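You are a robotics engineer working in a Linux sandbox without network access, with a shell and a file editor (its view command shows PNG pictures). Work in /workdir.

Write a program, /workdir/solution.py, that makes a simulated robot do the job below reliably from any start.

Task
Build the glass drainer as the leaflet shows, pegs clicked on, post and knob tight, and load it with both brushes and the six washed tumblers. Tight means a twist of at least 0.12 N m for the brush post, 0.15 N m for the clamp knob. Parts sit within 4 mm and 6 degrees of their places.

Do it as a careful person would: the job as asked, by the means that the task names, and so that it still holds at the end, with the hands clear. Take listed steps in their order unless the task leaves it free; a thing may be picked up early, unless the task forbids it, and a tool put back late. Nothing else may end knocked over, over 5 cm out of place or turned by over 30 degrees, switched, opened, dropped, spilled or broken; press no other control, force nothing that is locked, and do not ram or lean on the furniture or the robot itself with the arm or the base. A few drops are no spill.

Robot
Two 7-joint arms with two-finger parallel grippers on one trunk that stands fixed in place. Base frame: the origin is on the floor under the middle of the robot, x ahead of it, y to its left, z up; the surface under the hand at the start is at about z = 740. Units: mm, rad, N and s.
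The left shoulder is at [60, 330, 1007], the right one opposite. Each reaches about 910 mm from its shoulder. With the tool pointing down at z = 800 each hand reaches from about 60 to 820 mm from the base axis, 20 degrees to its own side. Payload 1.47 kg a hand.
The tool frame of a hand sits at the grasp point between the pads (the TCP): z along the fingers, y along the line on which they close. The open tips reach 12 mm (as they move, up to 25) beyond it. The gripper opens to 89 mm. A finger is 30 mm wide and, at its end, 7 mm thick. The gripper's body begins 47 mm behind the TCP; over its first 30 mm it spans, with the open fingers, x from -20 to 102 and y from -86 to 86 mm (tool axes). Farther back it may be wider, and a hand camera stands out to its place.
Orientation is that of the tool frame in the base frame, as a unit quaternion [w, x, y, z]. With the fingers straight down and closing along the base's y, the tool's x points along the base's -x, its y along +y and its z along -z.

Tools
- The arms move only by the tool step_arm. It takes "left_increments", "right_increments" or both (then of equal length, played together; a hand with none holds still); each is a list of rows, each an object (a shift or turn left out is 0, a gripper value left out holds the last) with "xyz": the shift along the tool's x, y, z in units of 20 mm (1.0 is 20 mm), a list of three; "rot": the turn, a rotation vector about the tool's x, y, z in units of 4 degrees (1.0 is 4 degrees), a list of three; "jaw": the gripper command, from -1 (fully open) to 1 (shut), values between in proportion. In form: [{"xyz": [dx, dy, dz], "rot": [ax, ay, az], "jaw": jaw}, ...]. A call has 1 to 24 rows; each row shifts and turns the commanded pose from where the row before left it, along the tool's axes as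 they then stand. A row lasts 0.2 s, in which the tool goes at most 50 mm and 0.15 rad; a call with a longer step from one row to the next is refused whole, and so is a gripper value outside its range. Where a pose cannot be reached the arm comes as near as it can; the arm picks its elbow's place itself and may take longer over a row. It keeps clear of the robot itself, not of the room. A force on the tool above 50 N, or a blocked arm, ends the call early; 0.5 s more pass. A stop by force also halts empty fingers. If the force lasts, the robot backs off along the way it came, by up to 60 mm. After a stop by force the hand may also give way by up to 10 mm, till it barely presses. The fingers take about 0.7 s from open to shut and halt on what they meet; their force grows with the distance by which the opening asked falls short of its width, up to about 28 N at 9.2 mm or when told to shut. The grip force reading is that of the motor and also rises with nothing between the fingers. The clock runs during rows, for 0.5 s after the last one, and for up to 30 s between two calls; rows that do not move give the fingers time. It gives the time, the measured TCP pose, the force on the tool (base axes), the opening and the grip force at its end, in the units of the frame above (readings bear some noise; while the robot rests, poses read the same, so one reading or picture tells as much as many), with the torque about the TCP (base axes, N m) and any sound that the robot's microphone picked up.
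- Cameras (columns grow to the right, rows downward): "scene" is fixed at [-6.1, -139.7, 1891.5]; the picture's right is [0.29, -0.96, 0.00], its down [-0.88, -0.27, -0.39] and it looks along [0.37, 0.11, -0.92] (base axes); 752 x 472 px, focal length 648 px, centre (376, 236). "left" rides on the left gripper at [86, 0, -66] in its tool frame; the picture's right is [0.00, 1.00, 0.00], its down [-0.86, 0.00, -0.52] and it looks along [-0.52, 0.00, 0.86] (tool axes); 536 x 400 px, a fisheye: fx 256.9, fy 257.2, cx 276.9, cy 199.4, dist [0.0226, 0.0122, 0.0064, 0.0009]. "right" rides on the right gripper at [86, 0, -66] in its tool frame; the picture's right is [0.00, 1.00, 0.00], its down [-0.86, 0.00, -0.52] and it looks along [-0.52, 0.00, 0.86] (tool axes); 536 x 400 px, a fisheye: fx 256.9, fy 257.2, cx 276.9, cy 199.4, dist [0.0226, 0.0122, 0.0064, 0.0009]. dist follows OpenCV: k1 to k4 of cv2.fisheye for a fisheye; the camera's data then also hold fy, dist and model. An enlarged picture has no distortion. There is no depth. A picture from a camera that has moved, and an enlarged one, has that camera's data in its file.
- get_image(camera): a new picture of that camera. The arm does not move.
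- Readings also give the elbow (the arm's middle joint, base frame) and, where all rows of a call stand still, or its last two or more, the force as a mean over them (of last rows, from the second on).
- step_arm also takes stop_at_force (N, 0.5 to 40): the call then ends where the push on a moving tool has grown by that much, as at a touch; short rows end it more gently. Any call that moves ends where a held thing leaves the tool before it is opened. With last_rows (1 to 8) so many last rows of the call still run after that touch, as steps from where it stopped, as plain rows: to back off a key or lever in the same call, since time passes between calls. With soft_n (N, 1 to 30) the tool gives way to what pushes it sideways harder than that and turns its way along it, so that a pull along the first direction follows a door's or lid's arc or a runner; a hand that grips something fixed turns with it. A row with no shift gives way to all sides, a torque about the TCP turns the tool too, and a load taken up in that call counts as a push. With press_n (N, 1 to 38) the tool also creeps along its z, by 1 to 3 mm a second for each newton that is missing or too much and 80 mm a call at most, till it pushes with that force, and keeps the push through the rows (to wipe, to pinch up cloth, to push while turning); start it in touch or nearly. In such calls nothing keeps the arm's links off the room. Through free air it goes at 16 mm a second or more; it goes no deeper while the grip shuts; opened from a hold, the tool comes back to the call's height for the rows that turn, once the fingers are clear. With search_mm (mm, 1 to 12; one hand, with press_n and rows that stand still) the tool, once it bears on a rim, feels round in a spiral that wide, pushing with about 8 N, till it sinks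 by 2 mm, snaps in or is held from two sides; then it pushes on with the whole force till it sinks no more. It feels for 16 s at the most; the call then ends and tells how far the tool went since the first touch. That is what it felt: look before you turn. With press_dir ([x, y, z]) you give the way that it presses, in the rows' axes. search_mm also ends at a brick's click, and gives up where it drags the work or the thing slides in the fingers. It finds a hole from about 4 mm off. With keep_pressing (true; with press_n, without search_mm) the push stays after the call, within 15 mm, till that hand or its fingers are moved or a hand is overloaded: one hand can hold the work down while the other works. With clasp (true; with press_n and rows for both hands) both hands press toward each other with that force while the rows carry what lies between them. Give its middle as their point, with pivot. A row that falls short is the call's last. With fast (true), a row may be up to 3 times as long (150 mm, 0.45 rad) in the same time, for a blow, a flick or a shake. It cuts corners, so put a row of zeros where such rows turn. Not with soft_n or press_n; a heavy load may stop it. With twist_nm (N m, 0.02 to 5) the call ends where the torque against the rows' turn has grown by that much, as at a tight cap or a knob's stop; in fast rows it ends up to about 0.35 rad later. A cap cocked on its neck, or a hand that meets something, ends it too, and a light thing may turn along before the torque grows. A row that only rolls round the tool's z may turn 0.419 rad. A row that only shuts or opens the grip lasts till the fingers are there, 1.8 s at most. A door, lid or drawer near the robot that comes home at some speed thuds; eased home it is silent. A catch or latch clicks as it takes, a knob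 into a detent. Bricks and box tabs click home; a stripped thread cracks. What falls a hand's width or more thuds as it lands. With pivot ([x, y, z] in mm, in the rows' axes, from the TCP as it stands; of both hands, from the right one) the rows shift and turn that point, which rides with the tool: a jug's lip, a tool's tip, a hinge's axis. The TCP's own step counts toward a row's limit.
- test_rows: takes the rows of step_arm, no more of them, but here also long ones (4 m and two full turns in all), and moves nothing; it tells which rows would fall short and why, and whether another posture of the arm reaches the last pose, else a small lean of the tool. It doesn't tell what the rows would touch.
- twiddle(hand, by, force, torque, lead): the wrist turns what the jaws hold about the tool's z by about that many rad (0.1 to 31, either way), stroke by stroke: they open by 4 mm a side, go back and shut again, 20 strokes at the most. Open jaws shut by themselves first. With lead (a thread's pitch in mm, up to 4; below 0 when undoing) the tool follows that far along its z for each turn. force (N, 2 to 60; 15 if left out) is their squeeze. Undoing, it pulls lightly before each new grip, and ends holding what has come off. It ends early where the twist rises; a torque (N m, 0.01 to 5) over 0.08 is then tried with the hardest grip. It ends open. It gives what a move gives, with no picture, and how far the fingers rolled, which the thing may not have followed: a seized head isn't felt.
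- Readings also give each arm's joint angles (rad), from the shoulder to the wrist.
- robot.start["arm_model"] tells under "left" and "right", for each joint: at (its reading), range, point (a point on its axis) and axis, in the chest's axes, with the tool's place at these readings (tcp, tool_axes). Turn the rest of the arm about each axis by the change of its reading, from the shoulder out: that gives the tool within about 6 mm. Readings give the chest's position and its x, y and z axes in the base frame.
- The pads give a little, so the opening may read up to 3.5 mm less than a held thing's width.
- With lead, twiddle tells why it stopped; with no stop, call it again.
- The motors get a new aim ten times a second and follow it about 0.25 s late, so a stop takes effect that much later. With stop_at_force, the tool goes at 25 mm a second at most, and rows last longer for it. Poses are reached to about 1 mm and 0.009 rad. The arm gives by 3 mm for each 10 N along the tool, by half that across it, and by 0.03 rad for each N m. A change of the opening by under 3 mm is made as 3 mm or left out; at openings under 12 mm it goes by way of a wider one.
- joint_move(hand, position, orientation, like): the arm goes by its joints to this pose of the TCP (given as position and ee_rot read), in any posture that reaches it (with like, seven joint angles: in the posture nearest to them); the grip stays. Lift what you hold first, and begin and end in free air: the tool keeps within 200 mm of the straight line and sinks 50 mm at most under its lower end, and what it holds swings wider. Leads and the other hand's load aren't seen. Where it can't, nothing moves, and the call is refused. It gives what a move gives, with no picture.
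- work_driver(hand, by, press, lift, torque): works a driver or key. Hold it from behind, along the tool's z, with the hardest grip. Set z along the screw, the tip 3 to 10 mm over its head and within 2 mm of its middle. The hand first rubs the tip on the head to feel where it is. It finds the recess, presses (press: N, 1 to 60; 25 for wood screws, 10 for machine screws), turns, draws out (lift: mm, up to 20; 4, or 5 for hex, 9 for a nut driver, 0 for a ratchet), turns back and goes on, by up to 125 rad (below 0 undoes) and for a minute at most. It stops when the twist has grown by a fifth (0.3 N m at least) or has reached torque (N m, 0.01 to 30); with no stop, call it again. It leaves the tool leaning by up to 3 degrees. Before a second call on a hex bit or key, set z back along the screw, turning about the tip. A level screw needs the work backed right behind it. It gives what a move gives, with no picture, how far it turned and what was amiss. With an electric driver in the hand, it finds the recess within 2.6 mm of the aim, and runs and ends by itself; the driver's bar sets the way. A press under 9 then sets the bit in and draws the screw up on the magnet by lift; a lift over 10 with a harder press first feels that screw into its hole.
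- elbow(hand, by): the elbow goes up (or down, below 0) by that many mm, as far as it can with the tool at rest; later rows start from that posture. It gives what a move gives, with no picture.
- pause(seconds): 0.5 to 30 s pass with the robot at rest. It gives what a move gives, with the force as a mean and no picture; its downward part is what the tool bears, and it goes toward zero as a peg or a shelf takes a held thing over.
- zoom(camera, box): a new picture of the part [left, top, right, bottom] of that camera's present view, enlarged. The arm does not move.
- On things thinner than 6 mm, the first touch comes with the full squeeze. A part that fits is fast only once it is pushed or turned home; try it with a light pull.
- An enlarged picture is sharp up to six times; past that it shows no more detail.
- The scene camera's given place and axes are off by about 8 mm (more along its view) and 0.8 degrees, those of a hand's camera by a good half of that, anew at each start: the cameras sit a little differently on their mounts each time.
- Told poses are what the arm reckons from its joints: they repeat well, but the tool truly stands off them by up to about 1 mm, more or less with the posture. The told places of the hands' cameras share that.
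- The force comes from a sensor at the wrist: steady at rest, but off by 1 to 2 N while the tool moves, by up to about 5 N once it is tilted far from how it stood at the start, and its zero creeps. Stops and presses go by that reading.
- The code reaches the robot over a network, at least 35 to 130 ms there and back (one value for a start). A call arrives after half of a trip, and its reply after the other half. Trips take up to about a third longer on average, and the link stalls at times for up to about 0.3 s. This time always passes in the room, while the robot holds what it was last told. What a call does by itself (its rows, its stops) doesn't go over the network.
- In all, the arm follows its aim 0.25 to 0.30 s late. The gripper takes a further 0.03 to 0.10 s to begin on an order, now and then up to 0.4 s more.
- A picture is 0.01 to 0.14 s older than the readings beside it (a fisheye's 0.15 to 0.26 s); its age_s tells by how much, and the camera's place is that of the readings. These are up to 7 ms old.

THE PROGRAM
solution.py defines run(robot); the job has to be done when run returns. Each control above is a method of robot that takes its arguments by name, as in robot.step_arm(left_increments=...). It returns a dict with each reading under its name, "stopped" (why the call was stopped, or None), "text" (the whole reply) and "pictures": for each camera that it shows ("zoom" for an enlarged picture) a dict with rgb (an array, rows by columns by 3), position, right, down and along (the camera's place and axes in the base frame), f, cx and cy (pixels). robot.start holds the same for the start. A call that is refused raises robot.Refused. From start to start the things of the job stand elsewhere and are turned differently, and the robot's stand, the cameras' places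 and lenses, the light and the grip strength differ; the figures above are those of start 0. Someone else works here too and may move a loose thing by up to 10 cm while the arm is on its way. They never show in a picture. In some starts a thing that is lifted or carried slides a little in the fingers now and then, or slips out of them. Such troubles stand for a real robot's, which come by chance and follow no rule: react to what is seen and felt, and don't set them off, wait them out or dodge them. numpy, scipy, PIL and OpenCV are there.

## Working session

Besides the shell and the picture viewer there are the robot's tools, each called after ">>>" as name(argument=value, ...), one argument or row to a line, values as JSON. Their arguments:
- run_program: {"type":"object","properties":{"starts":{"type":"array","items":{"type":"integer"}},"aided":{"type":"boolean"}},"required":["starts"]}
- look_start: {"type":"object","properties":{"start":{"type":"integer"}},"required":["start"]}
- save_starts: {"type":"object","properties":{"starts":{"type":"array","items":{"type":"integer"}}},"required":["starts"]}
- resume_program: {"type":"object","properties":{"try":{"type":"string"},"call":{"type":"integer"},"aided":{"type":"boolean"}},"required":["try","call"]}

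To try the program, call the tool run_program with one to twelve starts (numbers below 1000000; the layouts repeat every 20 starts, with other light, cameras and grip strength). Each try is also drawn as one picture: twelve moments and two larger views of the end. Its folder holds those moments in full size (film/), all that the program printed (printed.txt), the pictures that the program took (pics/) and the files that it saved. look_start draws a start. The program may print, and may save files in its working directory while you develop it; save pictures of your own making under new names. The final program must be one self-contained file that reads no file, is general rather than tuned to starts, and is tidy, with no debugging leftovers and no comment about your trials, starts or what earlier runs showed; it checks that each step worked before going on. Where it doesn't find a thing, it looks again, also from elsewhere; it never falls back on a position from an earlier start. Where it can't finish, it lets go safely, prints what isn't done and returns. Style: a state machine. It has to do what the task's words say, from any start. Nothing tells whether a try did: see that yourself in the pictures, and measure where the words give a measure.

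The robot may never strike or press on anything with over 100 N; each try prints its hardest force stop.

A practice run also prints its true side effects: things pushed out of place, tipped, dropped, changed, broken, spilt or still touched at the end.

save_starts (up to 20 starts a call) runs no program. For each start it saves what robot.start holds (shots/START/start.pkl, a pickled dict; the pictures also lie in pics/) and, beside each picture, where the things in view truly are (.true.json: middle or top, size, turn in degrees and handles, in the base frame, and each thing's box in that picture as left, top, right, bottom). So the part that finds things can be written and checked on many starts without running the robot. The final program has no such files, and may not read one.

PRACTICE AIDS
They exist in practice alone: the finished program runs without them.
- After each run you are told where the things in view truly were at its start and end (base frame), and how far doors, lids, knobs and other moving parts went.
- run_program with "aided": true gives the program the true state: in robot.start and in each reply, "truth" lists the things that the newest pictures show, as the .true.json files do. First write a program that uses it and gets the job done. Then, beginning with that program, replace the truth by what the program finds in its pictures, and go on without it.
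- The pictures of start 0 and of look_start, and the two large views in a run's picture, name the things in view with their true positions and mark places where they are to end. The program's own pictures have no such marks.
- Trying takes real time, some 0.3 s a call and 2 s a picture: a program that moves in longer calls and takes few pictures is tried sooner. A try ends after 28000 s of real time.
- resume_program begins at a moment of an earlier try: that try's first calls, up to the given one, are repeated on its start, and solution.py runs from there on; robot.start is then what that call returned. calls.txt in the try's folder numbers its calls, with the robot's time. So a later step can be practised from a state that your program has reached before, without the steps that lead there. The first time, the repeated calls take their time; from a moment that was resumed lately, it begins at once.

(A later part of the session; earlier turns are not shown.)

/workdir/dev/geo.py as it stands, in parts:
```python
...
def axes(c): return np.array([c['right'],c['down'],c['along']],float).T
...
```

View /workdir/tmp/a.png

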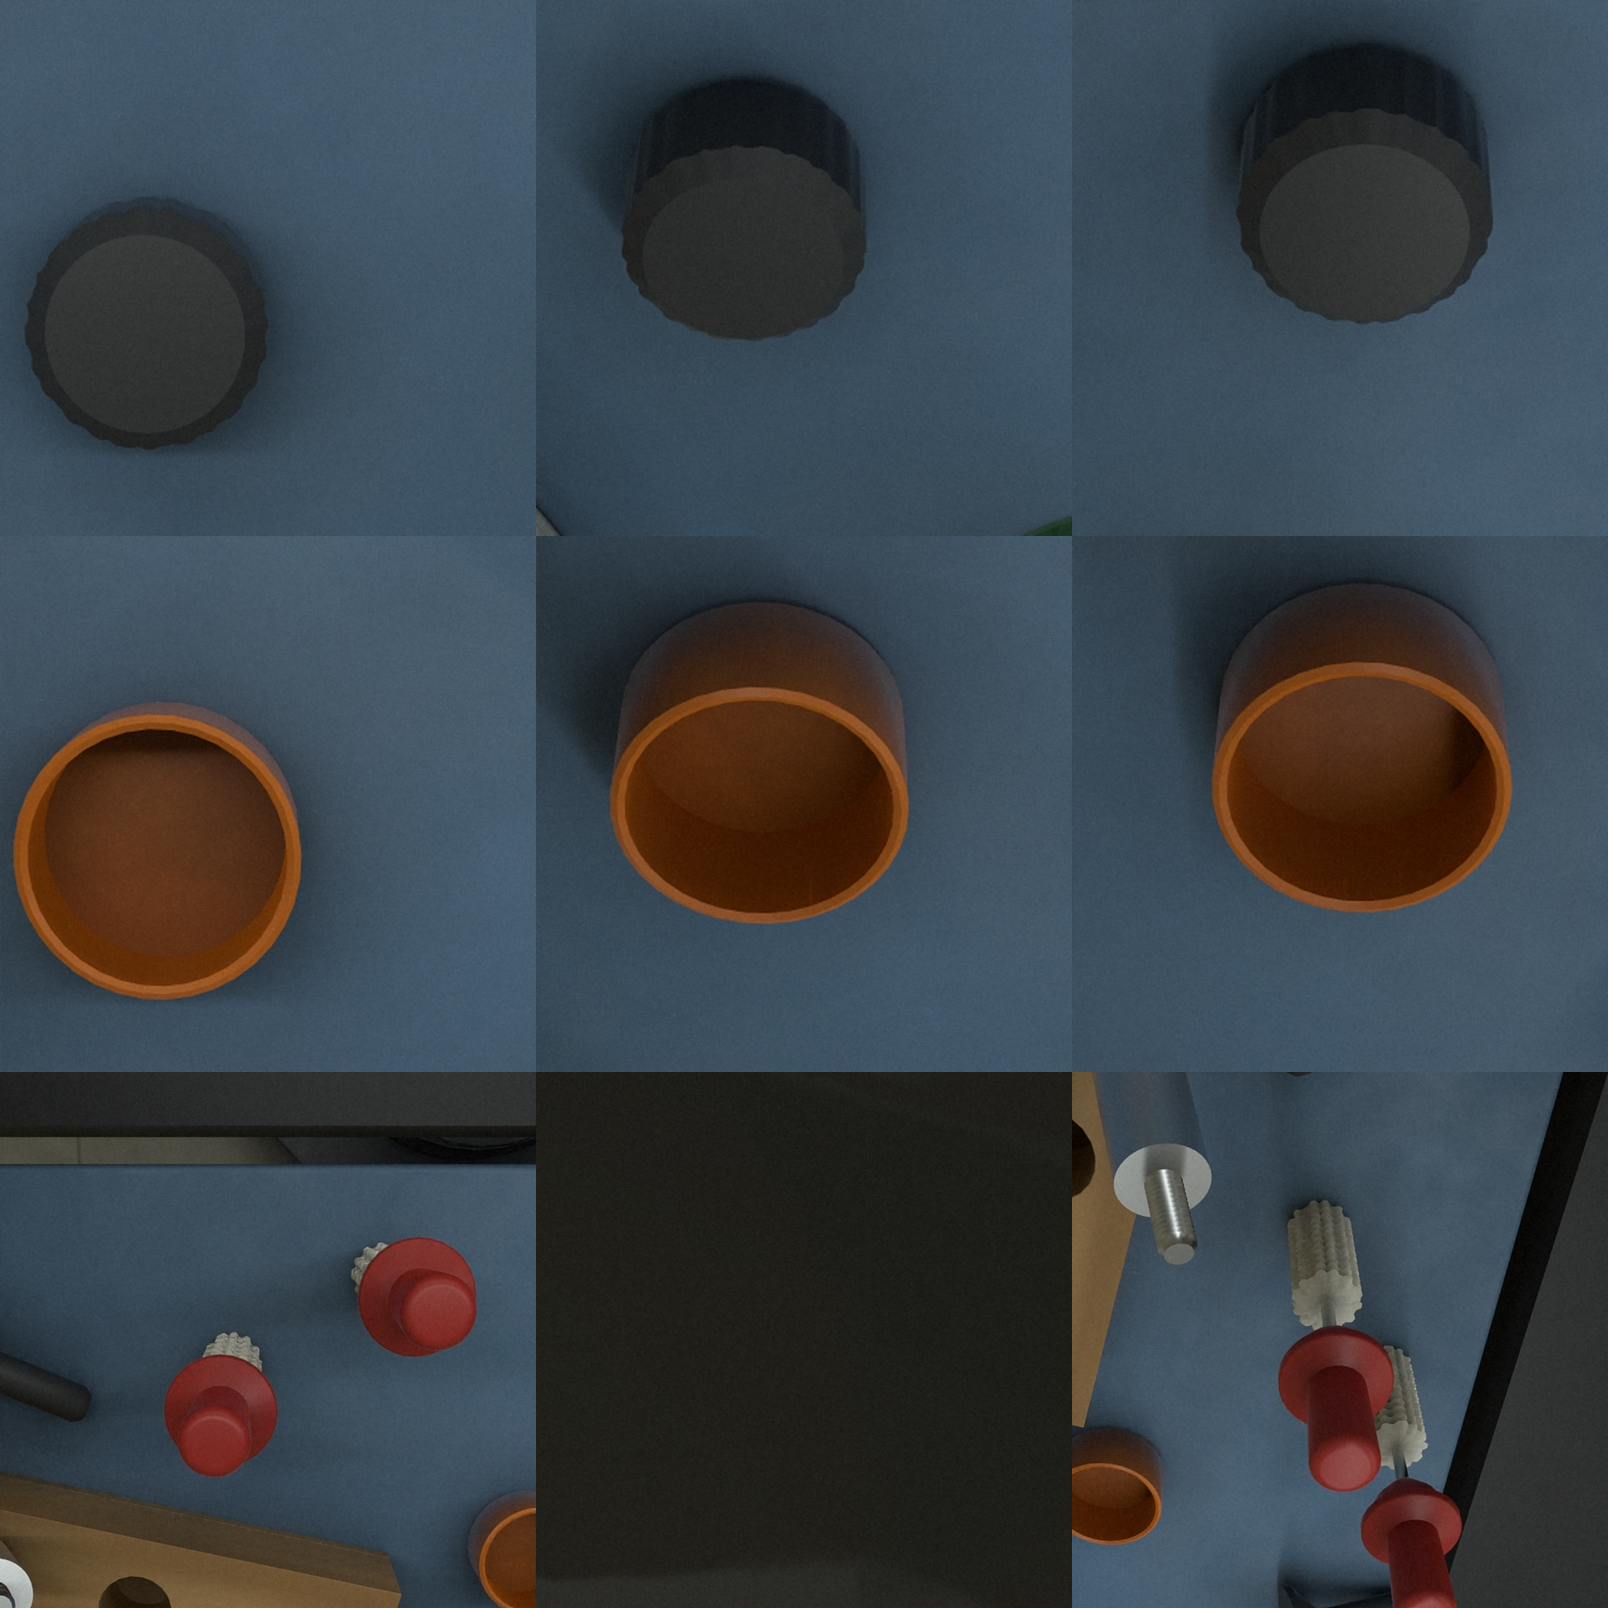

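View /workdir/tmp/b.png

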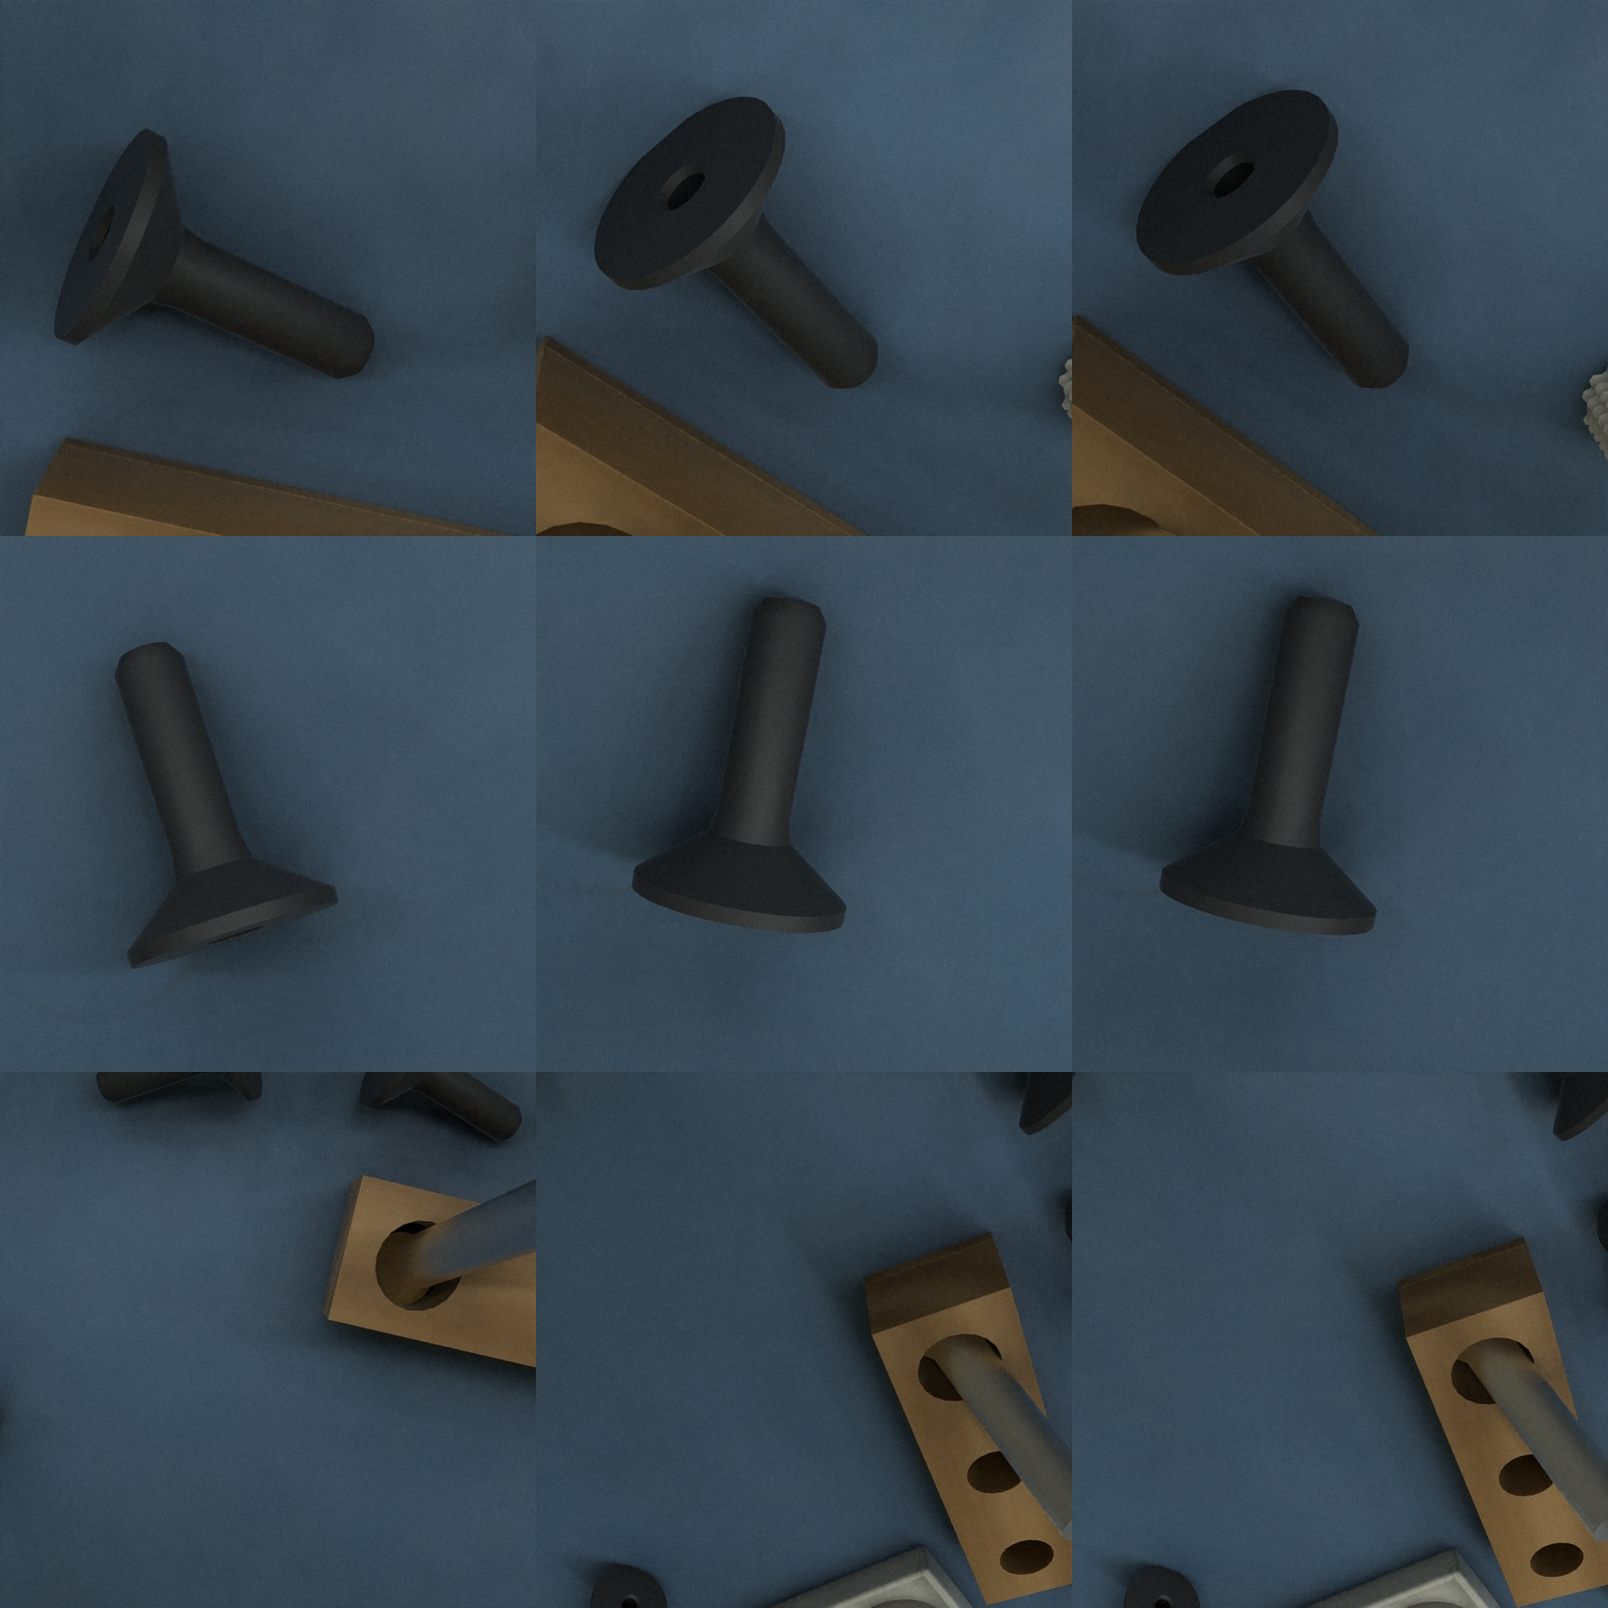

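View /workdir/tmp/c.png

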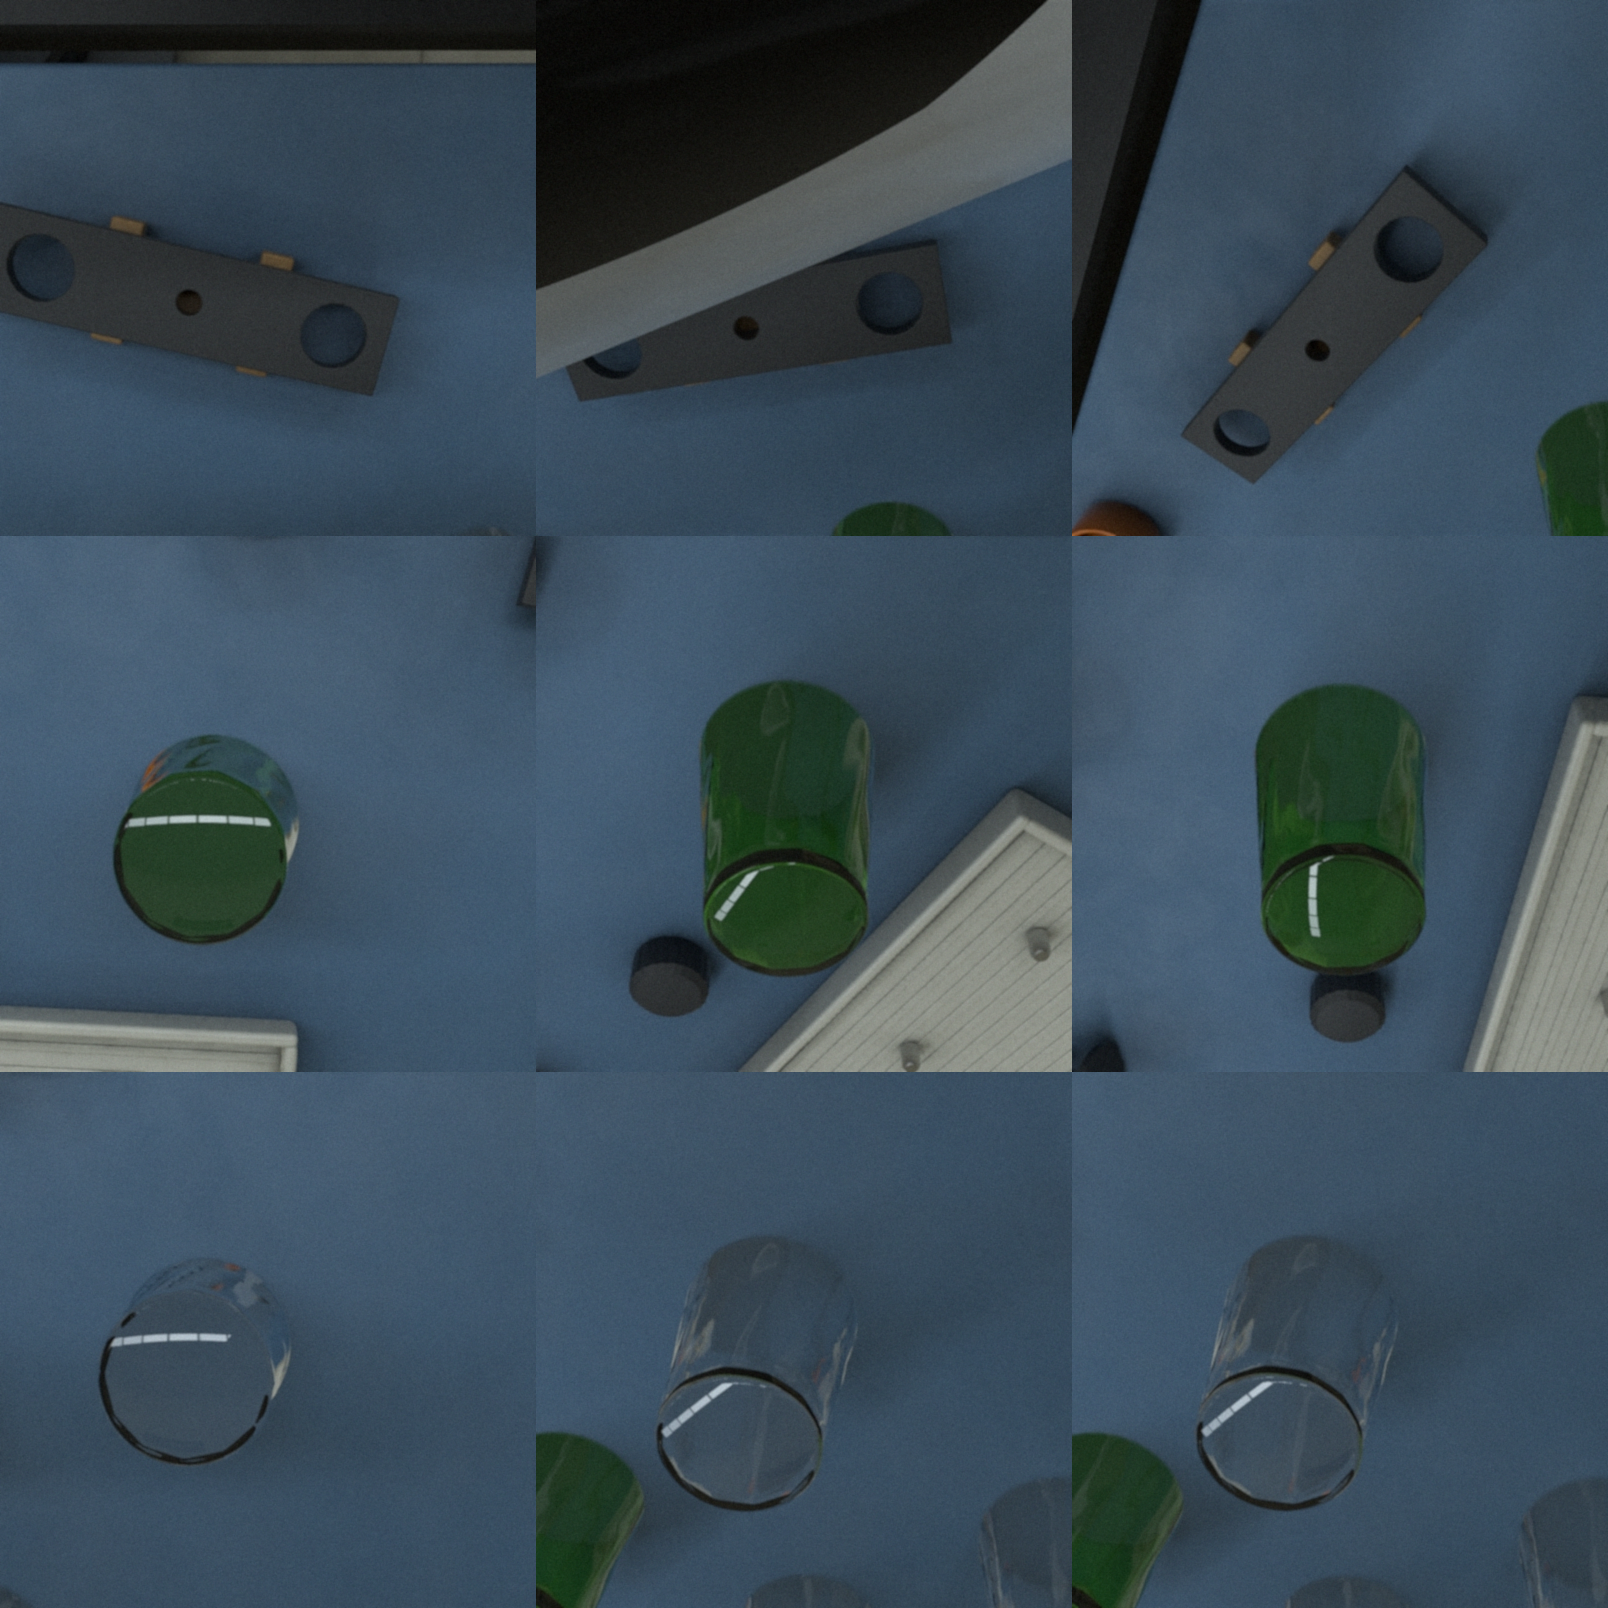

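View /workdir/tmp/d.png

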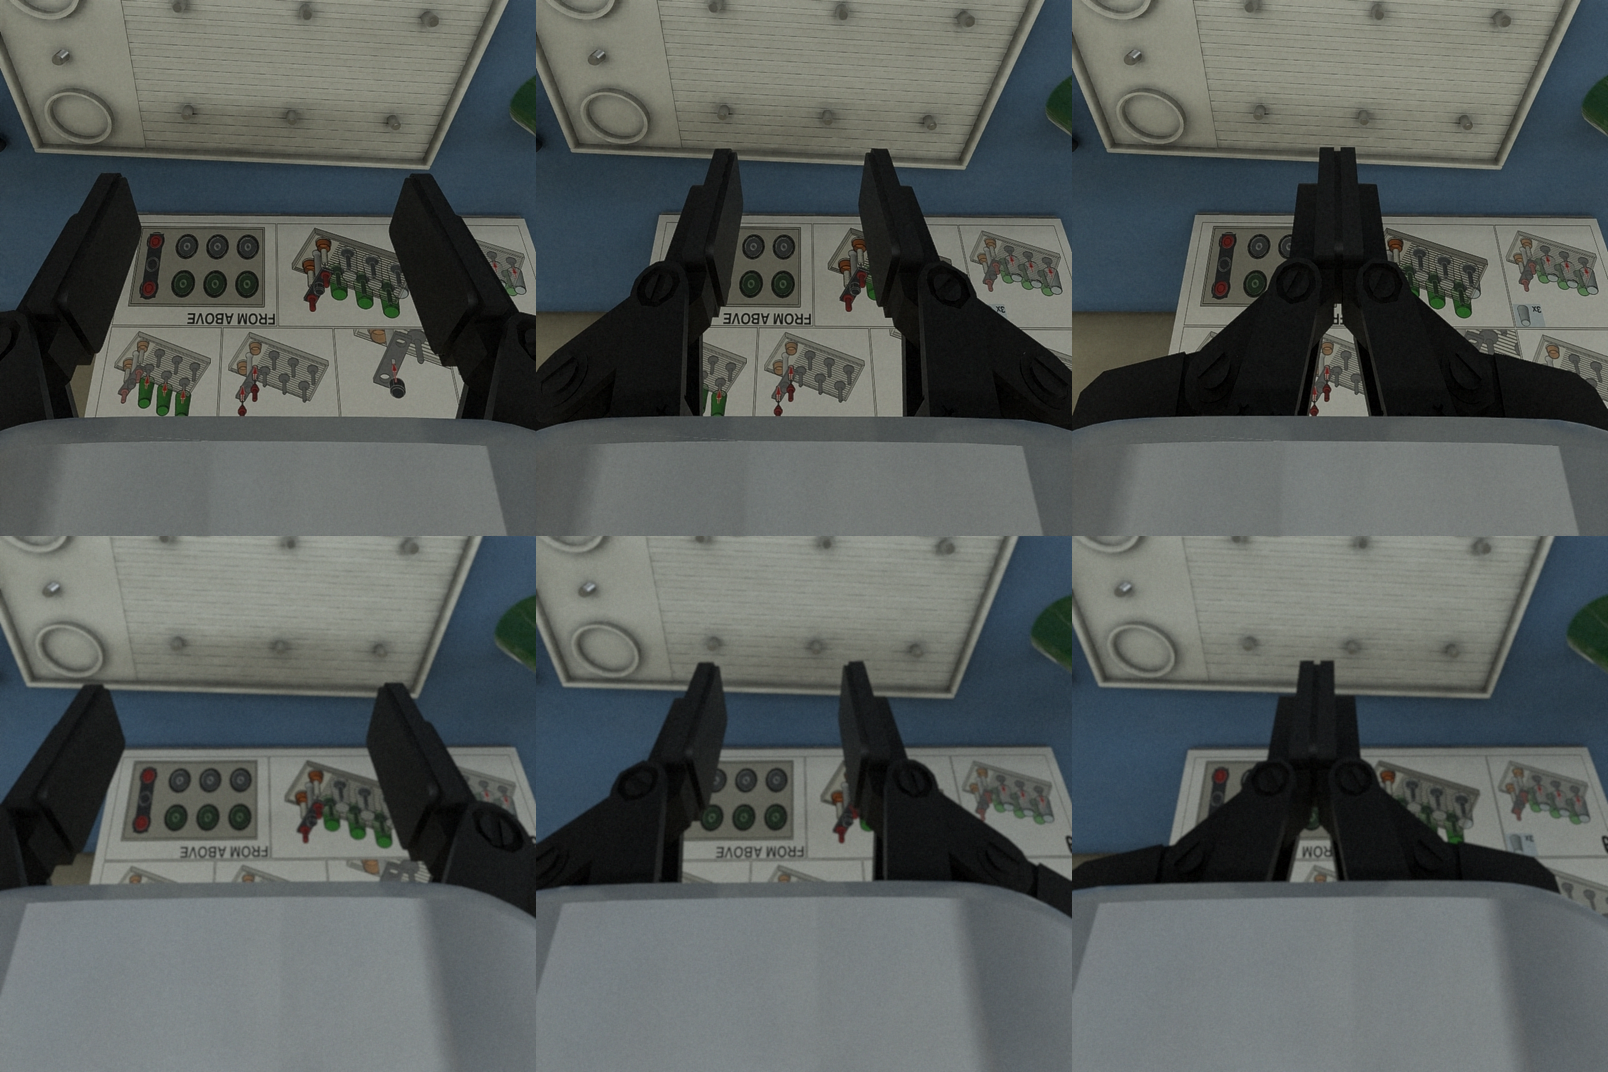

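View /workdir/tmp/e.png

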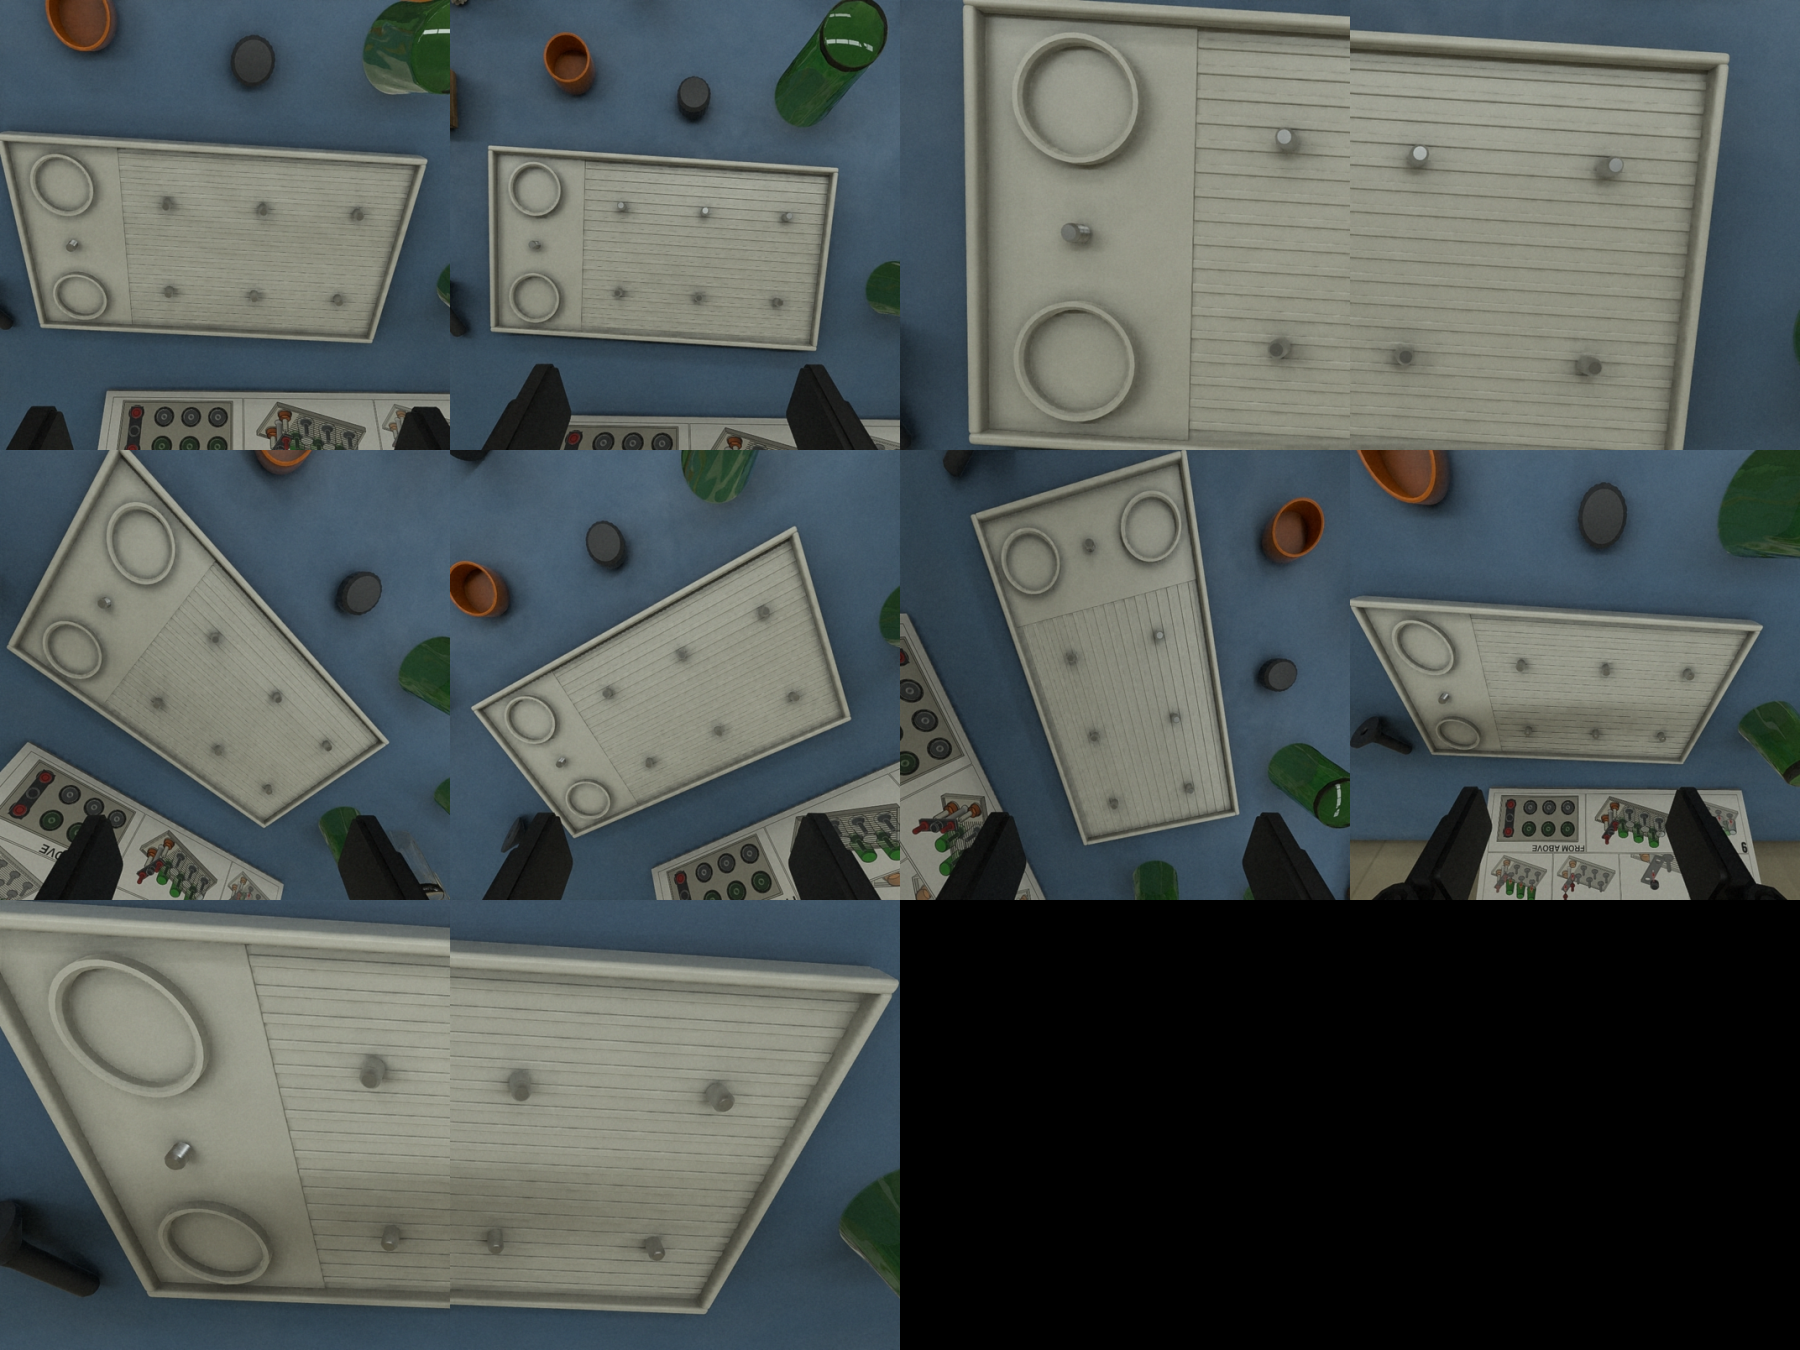

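```bash
cd /workdir/dev; python3 -c "
from geo import *
from scipy.spatial.transform import Rotation as Rot
S,L=pickle.load(open('../runs/005_start0/log.pkl','rb'))
for n,k,r in L[:92]:
    if n=='step_arm' and 'right_increments' in k:
        q=r['right_ee_rot']; R=Rot.from_quat([q[1],q[2],q[3],q[0]]).as_matrix()
        print(r['right_position'],'yaw %.0f'%np.degrees(np.arctan2(-R[1,0],-R[0,0])),r['right_joint angles'],r['right_elbow'],r.get('right joints allow a turn about the tool\'s z of'))
for k in S:
    c=S[k]; h=c['hand']; r=c['read']; q=r[h+'_ee_rot']; R=Rot.from_quat([q[1],q[2],q[3],q[0]]).as_matrix()
    if 'tray_' in k or 'fing' in k: print(k,R.T@(c['position']-r[h+'_position']), (R.T@axes(c))[:,2]*100, c['f'],c['cx'],c['cy'],c['age_s'])
"
```

```text
[426.4, 0.7, 1028.0] yaw -0 [1.288, 0.058, -0.571, 1.808, 0.033, 1.283, -2.429] [104.0, -279.0, 1297.0] [5.411, -0.524]
[549.6, -1.1, 948.0] yaw 0 [0.689, 0.937, -0.49, 0.738, 0.555, 1.937, -2.749] [279.0, -182.1, 1142.8] [5.934, -0.349]
[465.8, -20.5, 955.1] yaw 40 [-0.127, 0.209, 0.838, 1.897, -0.171, 1.108, -3.065] [160.1, -303.1, 1286.0] [6.109, 0.0]
[493.9, -2.1, 956.6] yaw -30 [0.04, 0.379, 0.648, 1.66, -0.065, 1.241, -1.934] [206.0, -292.9, 1263.9] [5.236, -1.745]
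[491.2, 20.0, 956.1] yaw 73 [0.003, 1.396, 1.937, 1.293, -1.484, 2.22, -3.065] [344.9, -279.9, 1075.9] [6.109, 0.0]
[443.0, -0.0, 912.7] yaw -0 [-0.375, 1.623, 1.988, 2.018, -1.627, 1.977, -1.56] [351.0, -393.2, 1013.0] [4.712, -1.396]
[469.6, -0.2, 900.0] yaw 0 [-0.323, 1.658, 1.993, 1.812, -1.56, 2.0, -1.672] [354.0, -377.9, 1002.8] [4.712, -1.222]
[469.8, -0.4, 900.2] yaw 0 [-0.325, 1.658, 1.993, 1.815, -1.562, 2.0, -1.67] [354.0, -377.9, 1002.8] [4.712, -1.222]
[469.8, -0.4, 900.2] yaw 0 [-0.325, 1.658, 1.993, 1.815, -1.562, 2.0, -1.67] [354.0, -377.9, 1002.8] [4.712, -1.222]
[469.8, -0.4, 900.2] yaw 0 [-0.325, 1.658, 1.993, 1.815, -1.562, 2.0, -1.67] [354.0, -377.9, 1002.8] [4.712, -1.222]
[349.9, -329.4, 999.8] yaw 0 [-1.227, 1.773, 2.438, 2.358, -1.026, 2.304, -1.895] [191.0, -596.0, 987.1] [6.109, -1.396]
[367.2, 33.9, 921.0] yaw 0 [-0.288, 1.491, 1.895, 1.808, -1.143, 1.859, -1.51] [353.1, -364.9, 1046.9] [5.236, -1.571]
[301.9, -28.8, 928.4] yaw 60 [-0.635, 1.695, 2.08, 2.508, -1.429, 1.794, -2.342] [323.9, -466.9, 996.1] [6.283, -0.698]
[341.8, -26.2, 929.0] yaw 95 [-0.435, 2.054, 2.234, 2.337, -1.546, 2.108, -3.06] [325.9, -407.9, 898.8] [6.109, 0.0]
[341.7, -25.5, 999.6] yaw -0 [-0.443, 1.391, 2.122, 2.04, -1.131, 1.963, -1.401] [335.0, -410.9, 1085.9] [5.061, -1.745]
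[340.2, -83.8, 921.4] yaw -0 [-0.639, 1.634, 2.009, 2.15, -1.089, 1.963, -1.491] [323.9, -466.9, 1011.0] [5.411, -1.745]
[275.1, -146.9, 928.8] yaw 60 [-1.145, 1.772, 2.217, 2.786, -1.176, 1.765, -2.545] [218.9, -580.0, 978.8] [6.283, -0.524]
[309.8, -142.0, 929.7] yaw 90 [-0.895, 2.053, 2.232, 2.599, -1.278, 2.063, -3.061] [263.9, -518.1, 900.0] [6.283, 0.0]
[310.3, -142.2, 1000.4] yaw -0 [-1.0, 1.302, 2.258, 2.365, -0.878, 1.81, -1.588] [241.9, -538.1, 1117.1] [5.411, -1.92]
[259.5, -196.2, 1001.3] yaw -0 [-1.121, 1.431, 2.279, 2.396, -0.648, 1.93, -1.6] [220.0, -569.9, 1081.1] [5.585, -2.094]
[209.5, -252.0, 1001.5] yaw 42 [-1.089, 1.861, 2.686, 2.674, -0.672, 2.164, -2.145] [217.0, -580.0, 967.9] [0.0, 0.0]
[261.7, -260.5, 1003.7] yaw 96 [-0.885, 2.059, 2.667, 2.499, -0.799, 2.358, -3.063] [255.9, -532.1, 911.1] [6.283, 0.0]
[261.4, -260.3, 1000.4] yaw 0 [-1.36, 1.553, 2.487, 2.571, -0.735, 2.007, -1.73] [151.9, -609.0, 1054.0] [5.76, -1.745]
[275.4, -280.6, 926.1] yaw -0 [-1.421, 1.648, 2.15, 2.56, -0.836, 2.03, -1.826] [148.2, -614.0, 1012.9] [5.934, -1.571]
[250.4, -304.4, 929.4] yaw 23 [-2.409, 1.134, 2.608, 2.845, -0.415, 1.445, -2.981] [-105.0, -515.0, 1172.1] [6.283, 0.0]
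[251.8, -305.6, 929.4] yaw 28 [-2.403, 1.138, 2.595, 2.841, -0.424, 1.445, -3.06] [-105.0, -517.0, 1170.0] [6.283, 0.0]
[251.7, -306.2, 1000.6] yaw -0 [-2.334, 1.194, 2.737, 2.688, -0.38, 1.611, -2.506] [-101.0, -528.1, 1160.2] [5.934, -1.222]
[389.3, -480.8, 926.7] yaw 0 [-1.95, 0.792, 1.838, 2.206, -0.726, 1.552, -2.896] [33.0, -534.0, 1223.0] [6.283, -0.524]
[356.5, -511.3, 930.4] yaw 30 [-1.621, 2.059, 2.363, 2.3, -1.351, 2.456, -3.061] [83.0, -608.1, 902.0] [6.283, 0.0]
[356.8, -511.0, 931.0] yaw 31 [-1.616, 2.051, 2.361, 2.295, -1.347, 2.457, -3.065] [83.9, -608.8, 905.0] [6.283, 0.0]
[356.5, -511.0, 1000.1] yaw -0 [-1.696, 1.733, 2.37, 2.206, -1.168, 2.299, -2.539] [58.8, -627.1, 997.0] [6.283, -0.698]
[367.3, -355.2, 1011.8] yaw 0 [-1.372, 1.45, 2.217, 2.108, -0.841, 2.189, -2.115] [158.2, -602.9, 1073.8] [6.109, -1.396]
[302.2, -427.4, 1014.3] yaw 55 [-1.424, 2.056, 2.707, 2.379, -0.948, 2.445, -3.063] [123.0, -604.9, 913.1] [6.283, 0.0]
[303.3, -426.9, 1015.2] yaw 55 [-1.4, 2.056, 2.717, 2.37, -0.948, 2.459, -3.058] [128.7, -604.1, 913.0] [6.283, 0.0]
[303.2, -426.8, 999.1] yaw 0 [-1.717, 1.73, 2.443, 2.433, -0.935, 2.236, -2.279] [50.0, -626.9, 1000.0] [6.283, -1.222]
[350.0, -399.6, 999.7] yaw 0 [-1.592, 1.639, 2.358, 2.354, -1.004, 2.159, -2.239] [90.8, -626.1, 1023.9] [6.283, -1.047]
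tray_right_0 [ 87.5   -0.42 -66.3 ] [-51.84   0.01  85.51] 477.7 271.5 358.4 0.194
tray_right_1 [ 87.57   0.61 -66.12] [-51.84   0.08  85.51] 336.7 267.6 344.9 0.198
tray_right_2 [ 87.3    0.66 -65.75] [-51.79  -0.16  85.54] 336.7 269.9 346.0 0.191
tray_right_3 [ 86.99  -0.61 -66.03] [-51.84  -0.12  85.5 ] 337.4 269.9 343.0 0.219
tray_right_4 [ 87.61   0.06 -65.58] [-51.77  -0.23  85.56] 338.2 274.4 342.3 0.187
tray_right_5 [ 87.18  -0.7  -66.  ] [-51.75   0.07  85.58] 270.9 268.7 329.6 0.191
fing_right_0 [ 87.51  -0.12 -66.13] [-51.81   0.02  85.53] 325.4 260.7 87.4 0.208
fing_right_1 [ 87.51  -0.12 -66.13] [-51.81   0.02  85.53] 325.4 260.7 87.4 0.215
fing_right_2 [ 87.51  -0.22 -66.13] [-51.81   0.02  85.53] 325.4 260.7 87.4 0.201
tray_left_0 [ 85.71  -0.3  -66.02] [-51.66   0.06  85.62] 476.9 266.2 359.6 0.226
tray_left_1 [ 86.09  -0.33 -66.07] [-51.77  -0.11  85.56] 336.7 269.9 345.0 0.227
tray_left_2 [ 85.89   0.1  -66.06] [-51.75  -0.02  85.58] 336.7 267.6 344.9 0.243
tray_left_3 [ 86.06  -0.15 -66.19] [-51.59  -0.13  85.67] 336.7 269.9 345.0 0.237
tray_left_4 [ 86.08   0.41 -66.34] [-51.63   0.02  85.64] 336.7 261.9 341.1 0.239
tray_left_5 [ 86.09  -0.17 -65.82] [-51.72  -0.07  85.59] 270.9 268.7 330.4 0.243
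fing_left_0 [ 85.9   -0.38 -66.  ] [-51.73   0.05  85.58] 325.4 260.7 87.4 0.23
fing_left_1 [ 85.9   -0.38 -66.1 ] [-51.73   0.06  85.58] 325.4 260.7 87.4 0.227
fing_left_2 [ 85.9   -0.38 -66.1 ] [-51.73   0.05  85.58] 325.4 260.7 87.4 0.233
```

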